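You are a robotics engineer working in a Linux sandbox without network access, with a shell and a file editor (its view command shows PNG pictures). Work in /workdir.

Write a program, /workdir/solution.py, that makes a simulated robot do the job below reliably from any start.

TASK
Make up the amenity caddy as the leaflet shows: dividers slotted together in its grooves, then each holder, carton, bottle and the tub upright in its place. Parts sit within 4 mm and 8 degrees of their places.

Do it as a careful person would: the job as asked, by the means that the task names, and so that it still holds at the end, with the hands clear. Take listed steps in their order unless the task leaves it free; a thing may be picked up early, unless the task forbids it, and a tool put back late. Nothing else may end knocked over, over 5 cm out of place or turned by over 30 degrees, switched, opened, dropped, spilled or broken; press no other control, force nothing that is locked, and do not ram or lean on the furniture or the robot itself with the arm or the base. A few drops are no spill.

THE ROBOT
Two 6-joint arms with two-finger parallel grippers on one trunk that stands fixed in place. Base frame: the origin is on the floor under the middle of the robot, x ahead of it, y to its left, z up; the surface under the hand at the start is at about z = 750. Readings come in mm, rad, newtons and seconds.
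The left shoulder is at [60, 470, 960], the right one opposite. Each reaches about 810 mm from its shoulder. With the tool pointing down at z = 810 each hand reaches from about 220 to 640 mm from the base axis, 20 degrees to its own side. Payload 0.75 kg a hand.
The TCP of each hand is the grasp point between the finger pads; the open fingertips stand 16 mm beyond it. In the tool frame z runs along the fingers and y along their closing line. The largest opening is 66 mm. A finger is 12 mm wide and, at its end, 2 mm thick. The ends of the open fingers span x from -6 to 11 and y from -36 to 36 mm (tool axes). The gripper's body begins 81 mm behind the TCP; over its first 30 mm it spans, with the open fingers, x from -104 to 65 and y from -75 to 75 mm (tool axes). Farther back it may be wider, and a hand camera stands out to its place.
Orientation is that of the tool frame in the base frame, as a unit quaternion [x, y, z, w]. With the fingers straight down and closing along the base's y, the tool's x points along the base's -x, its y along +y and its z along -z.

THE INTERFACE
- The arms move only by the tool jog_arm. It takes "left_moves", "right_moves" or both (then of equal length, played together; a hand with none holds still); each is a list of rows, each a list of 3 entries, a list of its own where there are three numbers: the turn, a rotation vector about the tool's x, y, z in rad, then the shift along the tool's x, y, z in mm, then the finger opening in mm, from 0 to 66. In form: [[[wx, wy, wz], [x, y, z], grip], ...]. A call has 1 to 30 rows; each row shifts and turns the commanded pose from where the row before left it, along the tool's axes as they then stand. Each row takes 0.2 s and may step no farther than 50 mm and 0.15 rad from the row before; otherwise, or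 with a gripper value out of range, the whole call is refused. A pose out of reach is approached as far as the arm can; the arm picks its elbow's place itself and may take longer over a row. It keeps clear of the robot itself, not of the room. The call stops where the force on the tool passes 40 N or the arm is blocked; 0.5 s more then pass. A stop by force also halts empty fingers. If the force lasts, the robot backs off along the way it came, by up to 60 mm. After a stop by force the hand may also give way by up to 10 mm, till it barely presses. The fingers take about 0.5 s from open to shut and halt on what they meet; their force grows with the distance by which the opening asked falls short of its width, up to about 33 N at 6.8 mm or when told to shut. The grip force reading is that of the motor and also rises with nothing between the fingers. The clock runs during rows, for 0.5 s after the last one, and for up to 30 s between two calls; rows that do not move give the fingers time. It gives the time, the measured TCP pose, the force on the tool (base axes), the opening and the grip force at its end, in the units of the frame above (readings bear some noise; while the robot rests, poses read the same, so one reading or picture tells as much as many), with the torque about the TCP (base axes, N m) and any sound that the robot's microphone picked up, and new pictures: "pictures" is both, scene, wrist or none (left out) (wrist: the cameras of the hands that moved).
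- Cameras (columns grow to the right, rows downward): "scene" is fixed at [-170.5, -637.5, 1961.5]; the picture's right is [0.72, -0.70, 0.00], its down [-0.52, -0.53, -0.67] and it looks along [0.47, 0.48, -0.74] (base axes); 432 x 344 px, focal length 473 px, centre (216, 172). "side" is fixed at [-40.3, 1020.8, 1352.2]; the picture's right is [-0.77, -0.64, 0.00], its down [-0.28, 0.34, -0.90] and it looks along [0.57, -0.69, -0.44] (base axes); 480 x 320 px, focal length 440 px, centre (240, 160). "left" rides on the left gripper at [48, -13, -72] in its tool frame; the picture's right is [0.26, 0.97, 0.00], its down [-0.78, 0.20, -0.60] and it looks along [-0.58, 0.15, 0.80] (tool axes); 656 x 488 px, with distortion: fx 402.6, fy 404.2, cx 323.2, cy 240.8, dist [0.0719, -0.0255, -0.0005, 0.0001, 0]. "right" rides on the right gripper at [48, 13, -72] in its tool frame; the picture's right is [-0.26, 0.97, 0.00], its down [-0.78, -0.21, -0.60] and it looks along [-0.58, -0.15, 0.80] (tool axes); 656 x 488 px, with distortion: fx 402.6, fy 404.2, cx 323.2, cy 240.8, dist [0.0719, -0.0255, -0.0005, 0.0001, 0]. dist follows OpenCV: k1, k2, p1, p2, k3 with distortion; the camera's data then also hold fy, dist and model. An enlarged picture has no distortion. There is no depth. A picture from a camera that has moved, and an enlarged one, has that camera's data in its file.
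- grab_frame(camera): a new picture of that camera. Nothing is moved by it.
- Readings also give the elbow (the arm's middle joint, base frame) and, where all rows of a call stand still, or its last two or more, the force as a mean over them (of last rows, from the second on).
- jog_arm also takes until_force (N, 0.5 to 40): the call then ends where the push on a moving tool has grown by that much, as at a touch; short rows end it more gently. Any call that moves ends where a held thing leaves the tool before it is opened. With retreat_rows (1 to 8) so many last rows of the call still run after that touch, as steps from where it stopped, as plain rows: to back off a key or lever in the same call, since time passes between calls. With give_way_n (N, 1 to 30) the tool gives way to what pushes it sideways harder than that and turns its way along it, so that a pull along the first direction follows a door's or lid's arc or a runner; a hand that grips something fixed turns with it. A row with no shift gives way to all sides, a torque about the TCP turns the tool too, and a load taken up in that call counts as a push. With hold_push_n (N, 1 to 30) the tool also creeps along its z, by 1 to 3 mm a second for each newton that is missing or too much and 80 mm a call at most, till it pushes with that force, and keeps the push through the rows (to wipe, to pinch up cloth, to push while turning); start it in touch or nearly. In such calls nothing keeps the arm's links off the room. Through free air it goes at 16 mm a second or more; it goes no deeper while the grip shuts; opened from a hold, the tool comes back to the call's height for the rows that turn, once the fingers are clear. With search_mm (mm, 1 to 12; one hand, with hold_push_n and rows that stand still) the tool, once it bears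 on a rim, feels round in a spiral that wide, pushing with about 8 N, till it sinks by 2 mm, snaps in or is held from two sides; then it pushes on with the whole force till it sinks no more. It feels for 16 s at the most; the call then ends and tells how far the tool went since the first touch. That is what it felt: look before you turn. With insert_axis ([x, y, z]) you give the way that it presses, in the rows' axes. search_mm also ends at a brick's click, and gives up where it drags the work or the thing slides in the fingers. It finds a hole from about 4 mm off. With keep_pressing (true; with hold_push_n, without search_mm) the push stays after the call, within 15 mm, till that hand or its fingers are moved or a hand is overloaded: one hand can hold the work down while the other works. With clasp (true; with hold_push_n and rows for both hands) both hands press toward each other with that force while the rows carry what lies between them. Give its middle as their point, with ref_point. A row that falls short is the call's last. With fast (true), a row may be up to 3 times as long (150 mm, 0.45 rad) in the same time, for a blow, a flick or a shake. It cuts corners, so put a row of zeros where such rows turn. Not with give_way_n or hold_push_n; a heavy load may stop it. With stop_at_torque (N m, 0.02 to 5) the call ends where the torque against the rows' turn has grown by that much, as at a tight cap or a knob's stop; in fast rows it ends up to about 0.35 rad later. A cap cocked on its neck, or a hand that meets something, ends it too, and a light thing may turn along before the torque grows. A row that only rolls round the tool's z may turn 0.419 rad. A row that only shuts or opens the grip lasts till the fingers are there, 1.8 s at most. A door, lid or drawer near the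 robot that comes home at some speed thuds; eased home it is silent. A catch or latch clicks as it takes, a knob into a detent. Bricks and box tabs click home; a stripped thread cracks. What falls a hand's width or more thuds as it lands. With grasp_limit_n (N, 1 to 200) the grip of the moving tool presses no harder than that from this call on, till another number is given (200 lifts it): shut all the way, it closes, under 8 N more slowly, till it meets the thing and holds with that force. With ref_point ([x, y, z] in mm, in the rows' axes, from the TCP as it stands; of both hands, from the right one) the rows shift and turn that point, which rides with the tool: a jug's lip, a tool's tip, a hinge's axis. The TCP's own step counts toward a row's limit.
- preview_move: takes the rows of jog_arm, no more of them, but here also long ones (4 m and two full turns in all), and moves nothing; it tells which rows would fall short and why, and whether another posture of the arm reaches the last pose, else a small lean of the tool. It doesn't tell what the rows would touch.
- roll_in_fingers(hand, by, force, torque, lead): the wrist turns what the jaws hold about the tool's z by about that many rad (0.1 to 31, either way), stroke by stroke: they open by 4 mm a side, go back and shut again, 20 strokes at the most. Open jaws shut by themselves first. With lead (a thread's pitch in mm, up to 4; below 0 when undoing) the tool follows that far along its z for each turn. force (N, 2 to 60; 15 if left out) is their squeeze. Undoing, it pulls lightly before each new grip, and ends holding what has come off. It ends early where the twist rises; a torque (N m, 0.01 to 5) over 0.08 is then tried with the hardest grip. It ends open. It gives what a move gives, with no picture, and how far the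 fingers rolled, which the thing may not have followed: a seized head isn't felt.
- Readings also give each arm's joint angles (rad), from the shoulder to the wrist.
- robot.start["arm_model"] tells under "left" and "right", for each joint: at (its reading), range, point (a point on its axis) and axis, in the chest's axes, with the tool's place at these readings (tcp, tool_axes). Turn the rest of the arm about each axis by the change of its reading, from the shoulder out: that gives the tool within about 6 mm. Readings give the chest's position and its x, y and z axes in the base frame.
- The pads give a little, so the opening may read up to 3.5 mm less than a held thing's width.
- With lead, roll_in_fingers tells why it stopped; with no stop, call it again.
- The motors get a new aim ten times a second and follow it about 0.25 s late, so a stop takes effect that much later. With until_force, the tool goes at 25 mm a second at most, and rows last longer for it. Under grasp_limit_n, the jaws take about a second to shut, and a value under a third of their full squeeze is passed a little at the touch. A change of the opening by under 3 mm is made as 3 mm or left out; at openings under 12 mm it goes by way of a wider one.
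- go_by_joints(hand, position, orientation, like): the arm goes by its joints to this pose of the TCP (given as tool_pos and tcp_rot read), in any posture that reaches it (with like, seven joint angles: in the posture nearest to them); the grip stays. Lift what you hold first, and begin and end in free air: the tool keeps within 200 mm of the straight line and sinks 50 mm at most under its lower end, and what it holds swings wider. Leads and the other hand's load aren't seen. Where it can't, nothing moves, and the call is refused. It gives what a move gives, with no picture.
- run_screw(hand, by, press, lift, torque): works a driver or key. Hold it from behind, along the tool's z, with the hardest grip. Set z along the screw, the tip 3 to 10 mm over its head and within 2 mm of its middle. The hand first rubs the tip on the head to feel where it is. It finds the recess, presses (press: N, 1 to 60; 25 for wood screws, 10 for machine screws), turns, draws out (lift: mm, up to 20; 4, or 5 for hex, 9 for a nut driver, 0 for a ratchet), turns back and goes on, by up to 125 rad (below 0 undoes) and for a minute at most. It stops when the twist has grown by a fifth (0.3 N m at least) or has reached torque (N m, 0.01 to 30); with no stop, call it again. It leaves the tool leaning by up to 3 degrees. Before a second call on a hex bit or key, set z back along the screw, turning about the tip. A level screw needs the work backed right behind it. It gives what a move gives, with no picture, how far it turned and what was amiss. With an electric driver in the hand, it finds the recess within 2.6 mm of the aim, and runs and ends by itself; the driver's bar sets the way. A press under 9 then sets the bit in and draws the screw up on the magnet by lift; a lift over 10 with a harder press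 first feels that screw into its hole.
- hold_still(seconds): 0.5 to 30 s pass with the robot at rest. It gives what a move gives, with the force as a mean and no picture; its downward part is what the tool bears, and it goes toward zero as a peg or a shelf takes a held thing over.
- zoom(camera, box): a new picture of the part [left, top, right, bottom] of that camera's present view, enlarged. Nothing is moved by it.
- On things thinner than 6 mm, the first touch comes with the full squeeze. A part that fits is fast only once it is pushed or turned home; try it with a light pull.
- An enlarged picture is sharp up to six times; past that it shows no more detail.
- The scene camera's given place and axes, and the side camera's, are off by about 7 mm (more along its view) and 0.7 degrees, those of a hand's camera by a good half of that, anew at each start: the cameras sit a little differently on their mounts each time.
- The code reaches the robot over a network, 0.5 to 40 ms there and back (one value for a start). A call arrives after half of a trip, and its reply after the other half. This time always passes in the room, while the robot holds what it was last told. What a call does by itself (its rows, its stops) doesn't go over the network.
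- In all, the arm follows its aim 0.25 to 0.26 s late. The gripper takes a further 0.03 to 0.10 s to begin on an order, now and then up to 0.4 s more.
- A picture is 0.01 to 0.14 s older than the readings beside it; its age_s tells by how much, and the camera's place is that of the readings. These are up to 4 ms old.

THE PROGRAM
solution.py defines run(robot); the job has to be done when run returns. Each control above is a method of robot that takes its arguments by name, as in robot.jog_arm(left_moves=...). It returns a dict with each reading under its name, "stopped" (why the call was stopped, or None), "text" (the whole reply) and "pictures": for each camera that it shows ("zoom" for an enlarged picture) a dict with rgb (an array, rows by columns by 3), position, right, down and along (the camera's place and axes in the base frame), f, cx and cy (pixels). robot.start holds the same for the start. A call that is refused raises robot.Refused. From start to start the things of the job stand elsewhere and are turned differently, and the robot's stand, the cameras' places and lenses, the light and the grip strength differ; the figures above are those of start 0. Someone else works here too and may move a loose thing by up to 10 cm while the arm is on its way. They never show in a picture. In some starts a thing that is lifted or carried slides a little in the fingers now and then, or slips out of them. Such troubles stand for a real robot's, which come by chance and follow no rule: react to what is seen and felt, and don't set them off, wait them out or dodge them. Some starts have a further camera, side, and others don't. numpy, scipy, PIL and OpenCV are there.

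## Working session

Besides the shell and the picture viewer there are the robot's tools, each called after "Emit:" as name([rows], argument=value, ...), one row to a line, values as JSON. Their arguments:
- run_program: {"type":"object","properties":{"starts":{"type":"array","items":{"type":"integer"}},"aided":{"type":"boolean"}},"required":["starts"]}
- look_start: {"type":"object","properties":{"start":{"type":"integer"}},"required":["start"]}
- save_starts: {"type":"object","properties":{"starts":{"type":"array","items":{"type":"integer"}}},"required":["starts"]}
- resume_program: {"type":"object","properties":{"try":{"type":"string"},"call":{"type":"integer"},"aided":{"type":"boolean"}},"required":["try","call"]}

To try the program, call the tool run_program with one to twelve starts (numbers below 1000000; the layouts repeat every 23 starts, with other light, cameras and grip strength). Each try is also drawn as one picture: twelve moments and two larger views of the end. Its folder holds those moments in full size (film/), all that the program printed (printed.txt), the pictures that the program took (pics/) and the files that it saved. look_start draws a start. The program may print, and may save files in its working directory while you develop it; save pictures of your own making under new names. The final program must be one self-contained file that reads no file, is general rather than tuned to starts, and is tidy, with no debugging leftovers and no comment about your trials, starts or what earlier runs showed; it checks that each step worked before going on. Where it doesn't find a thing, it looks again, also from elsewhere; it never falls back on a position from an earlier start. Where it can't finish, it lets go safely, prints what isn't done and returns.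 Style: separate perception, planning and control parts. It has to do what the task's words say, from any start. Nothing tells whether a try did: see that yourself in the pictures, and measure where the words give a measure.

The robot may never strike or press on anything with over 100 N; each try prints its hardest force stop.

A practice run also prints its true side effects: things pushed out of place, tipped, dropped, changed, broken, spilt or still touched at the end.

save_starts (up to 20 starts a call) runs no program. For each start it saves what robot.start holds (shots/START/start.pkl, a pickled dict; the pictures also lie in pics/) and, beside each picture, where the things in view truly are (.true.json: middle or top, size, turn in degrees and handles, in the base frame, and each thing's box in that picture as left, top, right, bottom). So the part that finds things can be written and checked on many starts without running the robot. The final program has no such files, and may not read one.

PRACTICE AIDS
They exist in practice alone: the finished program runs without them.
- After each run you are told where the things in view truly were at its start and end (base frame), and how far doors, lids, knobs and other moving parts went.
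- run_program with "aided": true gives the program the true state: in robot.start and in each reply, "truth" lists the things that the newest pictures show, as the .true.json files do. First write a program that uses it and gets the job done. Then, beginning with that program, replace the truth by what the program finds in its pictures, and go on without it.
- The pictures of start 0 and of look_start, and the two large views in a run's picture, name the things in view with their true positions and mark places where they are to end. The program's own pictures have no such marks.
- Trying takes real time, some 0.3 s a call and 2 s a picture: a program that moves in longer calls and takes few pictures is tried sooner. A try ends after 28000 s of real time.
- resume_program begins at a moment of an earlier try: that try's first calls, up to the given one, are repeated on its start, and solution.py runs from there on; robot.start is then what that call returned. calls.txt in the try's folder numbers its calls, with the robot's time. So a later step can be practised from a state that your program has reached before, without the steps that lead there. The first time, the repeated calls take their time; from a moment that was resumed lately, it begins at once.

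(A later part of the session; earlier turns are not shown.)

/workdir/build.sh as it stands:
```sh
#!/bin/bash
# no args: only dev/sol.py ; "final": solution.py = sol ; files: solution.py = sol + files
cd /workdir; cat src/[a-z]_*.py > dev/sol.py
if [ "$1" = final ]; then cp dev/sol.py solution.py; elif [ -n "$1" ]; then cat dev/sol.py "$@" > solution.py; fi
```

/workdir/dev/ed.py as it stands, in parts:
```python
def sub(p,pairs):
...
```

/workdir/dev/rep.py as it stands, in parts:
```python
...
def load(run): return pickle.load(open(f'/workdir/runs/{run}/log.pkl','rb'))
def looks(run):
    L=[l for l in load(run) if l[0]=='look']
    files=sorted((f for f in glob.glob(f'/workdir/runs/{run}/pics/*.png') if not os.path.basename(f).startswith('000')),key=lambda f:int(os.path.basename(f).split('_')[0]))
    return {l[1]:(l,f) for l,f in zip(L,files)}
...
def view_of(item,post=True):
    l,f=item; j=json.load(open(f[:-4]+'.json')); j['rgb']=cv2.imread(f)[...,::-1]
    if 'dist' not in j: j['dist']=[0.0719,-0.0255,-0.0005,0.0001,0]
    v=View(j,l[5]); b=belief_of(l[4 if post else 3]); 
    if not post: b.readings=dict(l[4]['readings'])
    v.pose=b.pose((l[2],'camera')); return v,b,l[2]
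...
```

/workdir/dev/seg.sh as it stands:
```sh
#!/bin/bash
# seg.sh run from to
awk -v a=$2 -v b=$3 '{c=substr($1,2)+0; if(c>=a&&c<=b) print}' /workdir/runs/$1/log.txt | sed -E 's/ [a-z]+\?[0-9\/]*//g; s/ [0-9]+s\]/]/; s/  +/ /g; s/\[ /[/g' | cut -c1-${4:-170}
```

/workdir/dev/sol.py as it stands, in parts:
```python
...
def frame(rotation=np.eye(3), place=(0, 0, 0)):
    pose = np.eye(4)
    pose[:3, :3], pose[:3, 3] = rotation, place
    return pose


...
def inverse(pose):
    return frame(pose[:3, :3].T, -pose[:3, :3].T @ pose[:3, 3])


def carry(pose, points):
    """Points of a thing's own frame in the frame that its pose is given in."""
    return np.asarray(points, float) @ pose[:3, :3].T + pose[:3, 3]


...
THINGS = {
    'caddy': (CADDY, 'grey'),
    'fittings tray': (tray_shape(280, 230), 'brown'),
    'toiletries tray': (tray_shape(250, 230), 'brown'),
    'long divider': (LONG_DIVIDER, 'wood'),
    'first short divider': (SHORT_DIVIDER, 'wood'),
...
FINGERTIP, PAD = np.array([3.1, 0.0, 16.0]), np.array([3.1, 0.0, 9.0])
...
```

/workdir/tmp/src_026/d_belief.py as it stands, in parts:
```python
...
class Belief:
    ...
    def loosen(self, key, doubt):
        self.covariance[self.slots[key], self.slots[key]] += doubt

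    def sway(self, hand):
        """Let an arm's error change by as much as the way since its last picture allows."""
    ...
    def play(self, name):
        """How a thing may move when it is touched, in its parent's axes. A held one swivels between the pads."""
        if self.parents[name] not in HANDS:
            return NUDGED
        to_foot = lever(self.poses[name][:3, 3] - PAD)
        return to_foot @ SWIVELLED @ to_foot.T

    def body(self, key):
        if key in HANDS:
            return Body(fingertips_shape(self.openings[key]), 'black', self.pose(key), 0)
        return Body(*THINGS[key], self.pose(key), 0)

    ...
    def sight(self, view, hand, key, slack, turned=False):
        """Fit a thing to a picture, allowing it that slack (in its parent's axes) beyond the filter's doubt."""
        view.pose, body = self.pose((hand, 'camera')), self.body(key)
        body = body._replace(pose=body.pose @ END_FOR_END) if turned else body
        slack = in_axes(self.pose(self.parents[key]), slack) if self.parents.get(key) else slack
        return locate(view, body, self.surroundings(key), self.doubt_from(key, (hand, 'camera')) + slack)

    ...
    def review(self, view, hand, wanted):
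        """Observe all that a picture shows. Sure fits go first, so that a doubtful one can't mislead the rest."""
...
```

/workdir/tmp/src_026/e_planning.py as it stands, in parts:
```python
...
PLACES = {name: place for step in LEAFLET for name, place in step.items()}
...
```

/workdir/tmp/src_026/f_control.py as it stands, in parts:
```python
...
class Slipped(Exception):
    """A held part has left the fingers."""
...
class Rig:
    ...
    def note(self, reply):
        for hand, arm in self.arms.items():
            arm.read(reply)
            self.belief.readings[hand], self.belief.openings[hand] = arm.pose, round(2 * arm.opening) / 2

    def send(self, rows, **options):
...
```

```bash
cd /workdir && cat dev/rep.py; sed -n 60,160p src/a_head.py; python3 - <<'E'
# how much does the opening change while a part is held?
import pickle,glob,numpy as np,collections
ch=collections.defaultdict(list)
for f in sorted(glob.glob('runs/02[467]_start*/log.pkl')):
    L=pickle.load(open(f,'rb')); base={}; 
    for e in L:
        if e[0]!='call' or e[2]=='grab_frame': continue
        for h in ('left','right'):
            mv=e[3].get(h+'_moves')
            if mv and 'grasp_limit_n' in e[3]:
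                base[h]=(e[4][h+'_opening'],e[1]) if mv[-1][2]==0 else None
            elif mv and mv[-1][2]>0: base[h]=None
            elif base.get(h):
                d=base[h][0]-e[4][h+'_opening']
                ch[(f,h,base[h])].append(d)
m=sorted(((max(v),k) for k,v in ch.items()),reverse=True)
for d,k in m[:14]: print(round(d,1),k)
print(len(m))
E
```

```text
# replay helpers: looks(run) -> list of (call,hand,pre,post,gains); view(run,look)
import sys; sys.path.insert(0,'/workdir/dev')
from dbg import *
import os,copy
def load(run): return pickle.load(open(f'/workdir/runs/{run}/log.pkl','rb'))
def looks(run):
    L=[l for l in load(run) if l[0]=='look']
    files=sorted((f for f in glob.glob(f'/workdir/runs/{run}/pics/*.png') if not os.path.basename(f).startswith('000')),key=lambda f:int(os.path.basename(f).split('_')[0]))
    return {l[1]:(l,f) for l,f in zip(L,files)}
def belief_of(d):
    b=Belief.__new__(Belief); b.__dict__.update(copy.deepcopy(d)); b.covariance=b.covariance.astype(float); return b
def view_of(item,post=True):
    l,f=item; j=json.load(open(f[:-4]+'.json')); j['rgb']=cv2.imread(f)[...,::-1]
    if 'dist' not in j: j['dist']=[0.0719,-0.0255,-0.0005,0.0001,0]
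    v=View(j,l[5]); b=belief_of(l[4 if post else 3]); 
    if not post: b.readings=dict(l[4]['readings'])
    v.pose=b.pose((l[2],'camera')); return v,b,l[2]
if __name__=='__main__':
    # rep.py run call [call...]  -> tmp/a.jpg with overlays ; call may be N or N:x0,y0,x1,y1 ; suffix r = raw
    ims=[]; run=None
    for a in sys.argv[1:]:
        if '_' in a: run=a; LL=looks(run); continue
        c,_,box=a.partition(':'); raw=c.endswith('r'); c=int(c.rstrip('r'))
        v,b,h=view_of(LL[c]); sc=1
        if box: box=list(map(int,box.split(','))); sc=656/(box[2]-box[0])
        im=overlay(v,[] if raw else b.bodies()+[b.veil(x) for x in HANDS],scale=sc)
        if box: im=im[int(box[1]*sc):int(box[1]*sc)+488,int(box[0]*sc):int(box[0]*sc)+656]; im=cv2.copyMakeBorder(im,0,488-im.shape[0],0,656-im.shape[1],cv2.BORDER_CONSTANT)
        im=np.ascontiguousarray(im); cv2.putText(im,f'{run[4:]} {c} {h}',(5,20),0,.6,(255,255,255),2); ims.append(im)
    cv2.imwrite('/workdir/tmp/a.jpg',mont(ims,2 if len(ims)<5 else 3),[1,88])


def carry(pose, points):
    """Points of a thing's own frame in the frame that its pose is given in."""
    return np.asarray(points, float) @ pose[:3, :3].T + pose[:3, 3]


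def shifted(pose, shift):
    return frame(pose[:3, :3], pose[:3, 3] + shift)


def nudged(pose, twist):
    return frame(spin(twist[:3]) @ pose[:3, :3], pose[:3, 3] + twist[3:])


def twist_between(start, end):
    return np.r_[turn_of(end[:3, :3] @ start[:3, :3].T), end[:3, 3] - start[:3, 3]]


def lever(offset):
    """Turns a twist about one point into the same motion about a point offset from it."""
    matrix = np.eye(6)
    matrix[3:, :3] = -skew(offset)
    return matrix


def yaw_of(pose):
    return np.arctan2(pose[1, 0], pose[0, 0])


def wrapped(angle, period=2 * np.pi):
    return (angle + period / 2) % period - period / 2


def squared(pose):
    """An upright pose turned to lie along the base's axes."""
    return upright(pose[:3, 3], yaw_of(pose) - wrapped(yaw_of(pose), np.pi / 2))


def spread(turn, shift):
    """Covariance of a twist from its standard deviations (numbers or triples)."""
    return np.diag(np.r_[np.broadcast_to(turn, 3), np.broadcast_to(shift, 3)].astype(float) ** 2)


def in_axes(pose, covariance):
    """A covariance that is given in a pose's own axes, in the axes of its parent."""
    axes = np.kron(np.eye(2), pose[:3, :3])
    return axes @ covariance @ axes.T


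class Solid:
    """A convex piece of a thing; it may have a paint of its own."""

    def __init__(self, corners, paint=None):
        self.corners = np.array(corners, float)
        planes = np.unique(ConvexHull(self.corners).equations.round(7), axis=0)
        self.normals, self.offsets = planes[:, :3], planes[:, 3]
        self.paint = paint

    def distance(self, points):
        """About how far the points lie outside; below zero inside."""
        return (points @ self.normals.T + self.offsets).max(-1)

    def hit(self, eye, rays, grown=0.0):
        """How far along each ray the solid begins (inf for a miss), and at which face."""
        slope = rays @ self.normals.T
        slope[np.abs(slope) < 1e-9] = 1e-9
        reach = (grown - self.offsets - self.normals @ eye) / slope
        entries = np.where(slope < 0, reach, -np.inf)
        enter, leave = entries.max(1), np.where(slope > 0, reach, np.inf).min(1)
        return np.where((enter < leave) & (leave > 0), enter, np.inf), entries.argmax(1)


def block(xs, ys, zs, paint=None):
    return Solid(list(itertools.product(xs, ys, zs)), paint)


def circle(radius, z, x=0.0, count=24):
    angles = np.arange(count) * 2 * np.pi / count
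    return np.c_[x + radius * np.cos(angles), radius * np.sin(angles), np.full(count, z)]


def drum(radius, bottom, top, x=0.0, paint=None):
    return Solid(np.r_[circle(radius, bottom, x), circle(radius, top, x)], paint)


def rectangle(length, width, z):
    return np.array([[-length, -width, 2 * z], [length, -width, 2 * z],
                     [length, width, 2 * z], [-length, width, 2 * z]]) / 2


def loop_lines(polygon):
    return list(zip(polygon, np.roll(polygon, -1, axis=0)))


def prism_lines(polygon, depth):
    polygon = np.array(polygon, float)
    return loop_lines(polygon) + loop_lines(polygon + depth) + list(zip(polygon, polygon + depth))
52.6 ('runs/027_start167/log.pkl', 'left', (52.6, 160))
52.5 ('runs/027_start169/log.pkl', 'left', (52.5, 202))
7.9 ('runs/024_start137/log.pkl', 'right', (29.6, 465))
6.5 ('runs/026_start155/log.pkl', 'right', (29.9, 373))
6.3 ('runs/027_start160/log.pkl', 'right', (29.5, 493))
0.4 ('runs/024_start141/log.pkl', 'right', (30.1, 401))
0.4 ('runs/026_start146/log.pkl', 'left', (3.1, 160))
0.4 ('runs/026_start146/log.pkl', 'left', (3.1, 75))
0.4 ('runs/027_start169/log.pkl', 'right', (30.0, 418))
0.4 ('runs/026_start146/log.pkl', 'right', (51.1, 275))
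0.4 ('runs/026_start146/log.pkl', 'right', (30.0, 402))
0.4 ('runs/024_start141/log.pkl', 'right', (50.8, 243))
0.4 ('runs/024_start137/log.pkl', 'right', (30.0, 430))
0.4 ('runs/024_start134/log.pkl', 'right', (29.2, 391))
529
```

```bash
cd /workdir && dev/seg.sh 024_start137 464 500 170 | grep -v "look . " | head -60; echo; dev/seg.sh 026_start155 372 410 170 | grep -v "look . " | head -60; python3 - <<'E'
import pickle,sys,numpy as np
np.set_printoptions(precision=1,suppress=True,linewidth=200)
for run,a,b in (('024_start137',465,500),('026_start155',373,410)):
    L=pickle.load(open(f'runs/{run}/log.pkl','rb')); print(run)
    print([(e[1],e[4].get('right_opening')) for e in L if e[0]=='call' and a<=e[1]<=b and e[2]!='grab_frame'])
    for e in L:
        if e[0]=='look' and a<=e[1]<=b:
            for n,p in e[4]['parents'].items():
                if p=='right' and isinstance(n,str) and n in e[4]['poses']:
                    P=e[4]['poses'][n]; print(' look',e[1],e[2],n,'pad in part',(np.linalg.inv(P)@[3.1,0,9,1])[:3],P[:3,2]*57.3)
E
```

```text
[464] mv r [545. -336.6 834.4] miss [0.3 1.1 0.3] [0.2 -0. 0.2] F [-7.2 -1.5 -0.8] 
[465] grip r 0 -> 29.6 19.6
[466] STOPPED stopped in row 5 (right hand): the held thing left the tool; the commanded pose is now the measured one
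[466] TEXT stopped in row 5 (right hand): the held thing left the tool; the commanded pose is now the measured one
[467] mv r [546.3 -335.9 860.4] miss [-0.3 -0.6 -2.8] [0.1 0.1 -0.4] F [1.8 0.8 -0.3] 
[467] ## approach
[467] ## plan
[468] mv l [175.3 132.6 952.8] miss [1.8 1.6 6.6] [-0.5 -0.4 -0.3] F [0.2 -1.2 -1.1] 
[469] mv r [334. 34.7 965.4] miss [0. -1.9 -3.7] [-1.1 -0.5 -0.2] F [-7.6 -12.6 -4.6] 
[471] rel shge caddy+seho+shge [-12.1 13.2 94. ] tilt [1.9 3.4] yaw 0.00 sd [0.62, 1.17, 1.22] h 92.9..95.0
[472] mv r [329.4 27.2 914.6] miss [1.7 0.8 -0.6] [0.2 -0.4 0.2] F [1.3 1.9 2.8] 
[474] rel shge caddy+seho+shge [-1.5 0.9 45.2] tilt [-0.1 -0.2] yaw 0.00 sd [0.25, 0.34, 0.4] h 45.1..45.3
[474] ## enter
[475] mv r [329.1 26.5 912.3] miss [2. 0.3 -2.7] [-0.4 -0.5 -0. ] F [6.7 12.7 -1. ] 
[476] mv r [329.1 26.5 912.3] miss [0.4 0.8 -1.8] [-0.1 -0.2 -0.2] F [4.9 10.4 -2.3] 
[477] stir r 1.2 miss [0.8 -2.2 -0.5] F [3.9 6.6 -3.2]
[479] rel shge caddy+seho+shge [0.3 1. 35.2] tilt [0.4 0.3] yaw 0.00 sd [0.29, 0.31, 0.26] h 35.0..35.3
[479] ## lower
[479] ## sink 0
[480] mv r [329.3 26. 895.3] miss [1.1 0.8 1.6] [0.4 -0.8 0.3] F [-3.9 -4.4 0.1] C
[481] mv r [329.3 26. 889. ] miss [0.1 -0. -1.4] [-0. -0.2 0.2] F [1.1 3. 3. ] C
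[482] mv r [329.3 26. 879.7] miss [0.7 -1.6 -2.4] [0.1 0.2 -0.4] F [0.2 1.8 2.8] C
[483] mv r [329.3 26. 869.2] miss [1.5 -2. -1.5] [-0. -0.2 0.1] F [-0.4 0.5 4.5] C
[486] rel shge caddy+seho+shge [1.9 0.1 0.5] tilt [-0.4 -1.2] yaw 0.00 sd [0.38, 0.43, 0.24] h 0.1..0.8
[486] ## release
[487] grip r 41.726487161737595 -> 41.8 0.0
[488] mv r [332.1 23.3 930.1] miss [2.4 0.6 4.3] [0.5 -0.6 0.1] F [0.2 -0.9 -5.3] 
[490] rel shge caddy+seho+shge [1. 0.4 -0.1] tilt [-0. -0.4] yaw 0.00 sd [0.46, 0.42, 0.25] h -0.2..0.0
[490] ## install lotion
[490] ## fetch lotion
[490] ## take_hold lotion
[491] mv r [537.6 -227.1 913.7] miss [-0.3 2.1 3.2] [0.6 -0.2 0.1] F [1.5 0.3 -0.3] 
[493] mv r [549.5 -220. 874.2] miss [0.2 0.1 4.3] [0.7 0.1 0.2] F [-7.8 -3.2 1.1] 
[495] mv r [549.6 -220.2 872.2] miss [1. -0.9 0.3] [0.5 0.1 -0.4] F [2.4 1.4 3.6] 
[496] mv r [549.6 -220.4 834.2] miss [-0.6 -1.1 -0.2] [0.2 0.5 0. ] F [1.9 0.9 4.4] C
[497] grip r 0 -> 29.6 19.8
[498] mv r [549.9 -221.6 857.9] miss [1.6 -0.4 1.5] [0.2 -0.2 -0.3] F [-1.2 -0.6 -7.4] 
[498] ## approach
[498] ## plan
[499] mv l [250.2 103. 919. ] miss [0.5 1.2 7.3] [-0.4 -0.3 -0. ] F [-1. 0.8 -0.2] 
[500] mv r [334. -6.9 964.5] miss [0.6 -3.5 -7.1] [-0.9 0.2 -0.3] F [-6.8 -10.8 -2. ] 

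[372] mv r [602.6 -216.8 833.3] miss [1.1 1.4 0.5] [0.4 -0. -0. ] F [9.7 7.2 -3.8] 
[373] grip r 0 -> 29.9 20.2
[374] mv r [603.2 -216.2 858.6] miss [-0.7 3. 0.4] [0.7 0.4 -0.3] F [3.6 2. -4.1] 
[374] ## approach
[374] ## plan
[375] mv l [412.4 196.5 919.6] miss [0.1 -0.7 -0. ] [0.1 -0.2 -0. ] F [-3.8 1.9 -1.5] 
[376] mv r [320.8 90. 954.4] miss [0.2 -0.7 -2.2] [-0.3 -0.1 -0.3] F [-4.7 -10.7 -1.2] 
[378] rel shamp caddy+fiho+shamp [-0.6 2.2 85.7] tilt [1.5 1.5] yaw 0.00 sd [2.97, 2.99, 2.64] h 85.1..86.3
[379] mv r [321.4 91.2 916.1] miss [0.3 -0.7 -0.4] [-0.2 -0.4 -0. ] F [0.5 2.3 3.6] 
[381] rel shamp caddy+fiho+shamp [4.2 -0.7 45. ] tilt [0.6 -0.9] yaw 0.00 sd [0.95, 1.06, 0.73] h 44.7..45.3
[381] ## enter
[382] mv r [321.3 91.1 913.7] miss [0.7 0.5 0.3] [-0. -0.2 0.2] F [-3.2 -8.1 0.2] 
[383] stir r 1.2 miss [0.4 0.5 2.6] F [5.8 11.1 -1.2]
[385] rel shamp caddy+fiho+shamp [2.2 -0.8 38. ] tilt [-1.1 -2.5] yaw 0.00 sd [0.87, 0.97, 0.55] h 37.3..38.7
[385] ## lower
[385] ## sink 0
[386] mv r [320.9 89.9 899. ] miss [0.8 0.7 3. ] [-0.1 -0.1 0.1] F [5.9 12.3 -1.5] C
[387] mv r [320.9 89.9 894. ] miss [0.4 0.3 2.3] [0.1 -0.2 0.1] F [2. 0.8 3.3] C
[388] mv r [320.9 89.9 888.3] miss [0.2 0.2 1.6] [-0.1 0. 0. ] F [-1.9 -0.4 2.1] C
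[389] mv r [320.9 89.9 881.9] miss [0.5 1.1 1.6] [0. -0.3 -0. ] F [0.2 2. 2.8] C
[390] mv r [320.9 89.9 875.5] miss [0.8 0.9 3.1] [-0.1 -0.2 -0. ] F [-0.5 1.5 3.4] C
[391] mv r [320.9 89.9 870.6] miss [0.2 0.6 2. ] [-0. -0. 0.1] F [-0.3 0.4 2.8] C
[392] mv r [320.9 89.9 866. ] miss [1.2 1.3 3.1] [0.3 -0.3 0.1] F [0.4 1.4 6. ] C
[395] rel shamp caddy+fiho+shamp [0.2 -0.1 0.4] tilt [-0.7 -1.4] yaw 0.00 sd [0.81, 0.93, 0.66] h -0.0..0.8
[395] ## release
[396] grip r 40.668066743133394 -> 40.6 0.0
[397] mv r [323.1 92.6 931.9] miss [-0.1 -0.4 3.3] [0.5 -0.3 0.1] F [0.4 0.6 -5.2] 
[399] rel shamp caddy+fiho+shamp [0.3 0.1 0.4] tilt [-0.5 -0.7] yaw 0.00 sd [0.67, 0.73, 0.67] h 0.1..0.6
[399] ## install conditioner
[399] ## fetch conditioner
[399] ## take_hold conditioner
[400] mv r [573.7 -109.1 905.1] miss [-1.6 1.5 2.8] [0.3 0.4 0.2] F [0.5 0.6 0.1] 
[401] look r
[402] mv r [598.6 -102.3 872.6] miss [0.2 1.3 0.7] [0.2 0.1 0.4] F [-9.1 -7.2 1.7] 
[403] #FAILED take_hold
[404] mv r [598.9 -100.9 923.4] miss [-1.1 1.2 -3.3] [-0.1 0.6 -0.1] F [-0.3 1.1 -5.4] 
[404] ## inspect [606.7 -100.2] 410
[405] mv l [330. 330. 980.] miss [1.9 -0.2 5.8] [-0.8 -1.1 -0.1] F [1.8 -1.1 2.2] 
[406] mv r [391.9 -58.6 1018.9] miss [0.1 0. 0.2] [0.1 -0.1 -0.1] F [-2.3 -3. -3.5] 
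[407] ## take_hold conditioner
[408] mv r [573.7 -109. 905.1] miss [-2.1 0.3 4.3] [0.1 -0. 0.1] F [0. -0.4 0.3] 
[409] look r
[410] mv r [598.7 -102.2 872.6] miss [-0.9 0.8 2.2] [0.3 0.1 -0. ] F [-8.9 -6.8 1.7] 
024_start137
[(465, 29.6), (466, 22.8), (467, 22.8), (468, 22.8), (469, 22.0), (472, 22.0), (475, 22.0), (476, 22.0), (477, 22.0), (480, 22.0), (481, 22.0), (482, 21.7), (483, 21.7), (484, 21.7), (487, 41.8), (488, 41.8), (491, 65.7), (493, 54.7), (495, 54.7), (496, 54.7), (497, 29.6), (498, 29.6), (499, 29.6), (500, 29.6)]
 look 470 left shower gel pad in part [-1.7 -0.4 69.8] [-19.6   0.  -53.8]
 look 471 right shower gel pad in part [-10.   -2.7  92.5] [-18.4  -1.9 -54.2]
 look 473 left shower gel pad in part [-10.6  -2.7  92.8] [-19.2  -2.  -54. ]
 look 474 right shower gel pad in part [-10.6  -2.7  92.8] [-18.9  -2.1 -54.1]
 look 478 left shower gel pad in part [-11.   -2.8  93.7] [-18.7  -2.  -54.1]
 look 479 right shower gel pad in part [-11.   -2.8  93. ] [-18.6  -2.  -54.2]
 look 485 left shower gel pad in part [-11.2  -2.8  93.9] [-19.2  -2.  -53.9]
 look 486 right shower gel pad in part [-11.6  -3.5  92.7] [-20.2  -2.  -53.6]
026_start155
[(373, 29.9), (374, 23.4), (375, 23.4), (376, 23.4), (379, 23.4), (382, 23.4), (383, 23.4), (386, 23.4), (387, 23.4), (388, 23.4), (389, 23.4), (390, 23.4), (391, 23.4), (392, 23.4), (393, 23.4), (396, 40.6), (397, 40.6), (400, 66.0), (402, 41.1), (404, 41.1), (405, 41.1), (406, 66.0), (408, 66.0), (410, 41.1)]
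 look 377 left shampoo pad in part [-3.   0.1 71.4] [-27.9   0.6 -50. ]
 look 378 right shampoo pad in part [-1.2 -0.1 93.6] [-27.2   0.3 -50.5]
 look 380 left shampoo pad in part [-1.4 -0.1 93.7] [-27.5   0.3 -50.3]
 look 381 right shampoo pad in part [-1.5 -0.1 93.7] [-27.5   0.3 -50.3]
 look 384 left shampoo pad in part [-2.3 -0.1 94.6] [-29.3   0.4 -49.2]
 look 385 right shampoo pad in part [-2.2 -0.  93.6] [-30.1   0.1 -48.8]
 look 394 left shampoo pad in part [-3.4 -0.1 94.3] [-29.4   0.1 -49.2]
 look 395 right shampoo pad in part [-3.1 -0.  93.8] [-31.8  -0.  -47.7]
```

```bash
cd /workdir && python3 - <<'E'
import sys; sys.path.insert(0,'dev')
from ed import sub
sub('d_belief.py',[('''    def body(self, key):
''','''    def slide(self, name):
        """Take a held part to have slid through the fingers until they caught it again near its top."""
        pose, height = self.poses[name], THINGS[name][0].size[2]
        self.poses[name] = pose @ frame(place=Z * (carry(inverse(pose), PAD)[2] + 4 - height))
        self.loosen(name, 9 * self.play(name))

    def body(self, key):
''')])
sub('f_control.py',[('''        for hand, arm in self.arms.items():
            if self.belief.load(hand) and arm.opening < 0.5 * arm.holding:
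                raise Slipped(hand)
''','''        """Fingers that have closed further tell that their part has gone, or hangs by a narrower end."""
        for hand, arm in self.arms.items():
            name = self.belief.load(hand)
            if name and arm.opening < 0.5 * arm.holding:
                raise Slipped(hand)
            if name and arm.opening < arm.holding - 3:
                self.belief.slide(name)
                arm.holding = arm.opening
''')])
E
./build.sh && cat > tmp/t_slide.py <<'E'
import sys; sys.path.insert(0,'/workdir/dev')
from rep import *
np.set_printoptions(precision=1,suppress=True,linewidth=200)
for run,name,calls in (('027_start160','lotion',(498,499)),('024_start137','shower gel',(470,471)),('026_start155','shampoo',(377,378))):
    LL=looks(run); b=None
    for c in calls:
        v,pre,h=view_of(LL[c],post=False)
        if b is None: b=pre; b.slide(name)
        b.readings=dict(pre.readings); b.sway(h)
        seen=b.review(v,h,['caddy',PLACES[name][0],name])
        s=b.sight(v,h,name,np.zeros((6,6))); P=b.poses[name]
        print(run,c,h,seen[name],'q %.2f'%s.quality,'pad',carry(inverse(P),PAD),P[:3,2]*57.3)
E
OMP_NUM_THREADS=1 python3 tmp/t_slide.py; grep -n "def route" -A22 src/e_planning.py
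```

```text
027_start160 498 left True q 0.96 pad [ 7.2  3.7 96.7] [-16.2   2.5 -54.9]
027_start160 499 right True q 0.77 pad [ 5.4  2.9 91.9] [-16.8   0.2 -54.8]
024_start137 470 left True q 0.81 pad [-13.7  -3.8  94.2] [-16.3   2.8 -54.9]
024_start137 471 right True q 0.78 pad [-10.9  -3.   93.3] [-18.6  -1.9 -54.2]
026_start155 377 left True q 0.87 pad [-1.  -0.1 93.6] [-29.8   0.3 -48.9]
026_start155 378 right True q 0.79 pad [-1.1 -0.2 93.4] [-27.7   0.4 -50.2]
337:def route(belief, hand, goal):
338-    """Tool poses that lead straight up, across above everything and straight down to a goal."""
339-    start, load = belief.pose(hand), belief.load(hand)
340-    corners = gripper_shape(round(WIDEST)).corners
341-    width = 70.0
342-    if load:
343-        held = carry(belief.poses[load], THINGS[load][0].corners)
344-        corners, width = np.r_[corners, held], max(width, np.linalg.norm(held[:, :2], axis=1).max() + 25)
345-    level = Room(belief.bodies(but=[load])).height_along(start[:3, 3], goal[:3, 3], width) + 25
346-    return [shifted(tool, Z * max(level - carry(tool, corners)[:, 2].min(), 0)) for tool in (start, goal)] + [goal]
347-
348-
349-def passage(hand, start, goal, pace):
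350-    """Joint angles, row by row, for a straight way that begins and ends gently; pace is in mm a row."""
351-    first, last = joints_for(hand, start), joints_for(hand, goal)
352-    length = max(np.linalg.norm(goal[:3, 3] - start[:3, 3]), 180 * np.abs(last - first)[3:].max())
353-    count = int(1.5 * length / pace) + 1
354-    path = []
355-    for share in (1 - np.cos(np.arange(1, count + 1) * np.pi / count)) / 2:
356-        rotation = tool_at(hand, first + share * (last - first))[:3, :3]
357-        path.append(joints_for(hand, frame(rotation, start[:3, 3] + share * (goal[:3, 3] - start[:3, 3]))))
358-    return path
359-
```

```bash
cd /workdir && rm -rf tmp/src_028 && cp -r src tmp/src_028 && awk 'length>120{print FILENAME": "FNR}' src/*.py; ./build.sh dev/log.py
```

```text
(no output)
```

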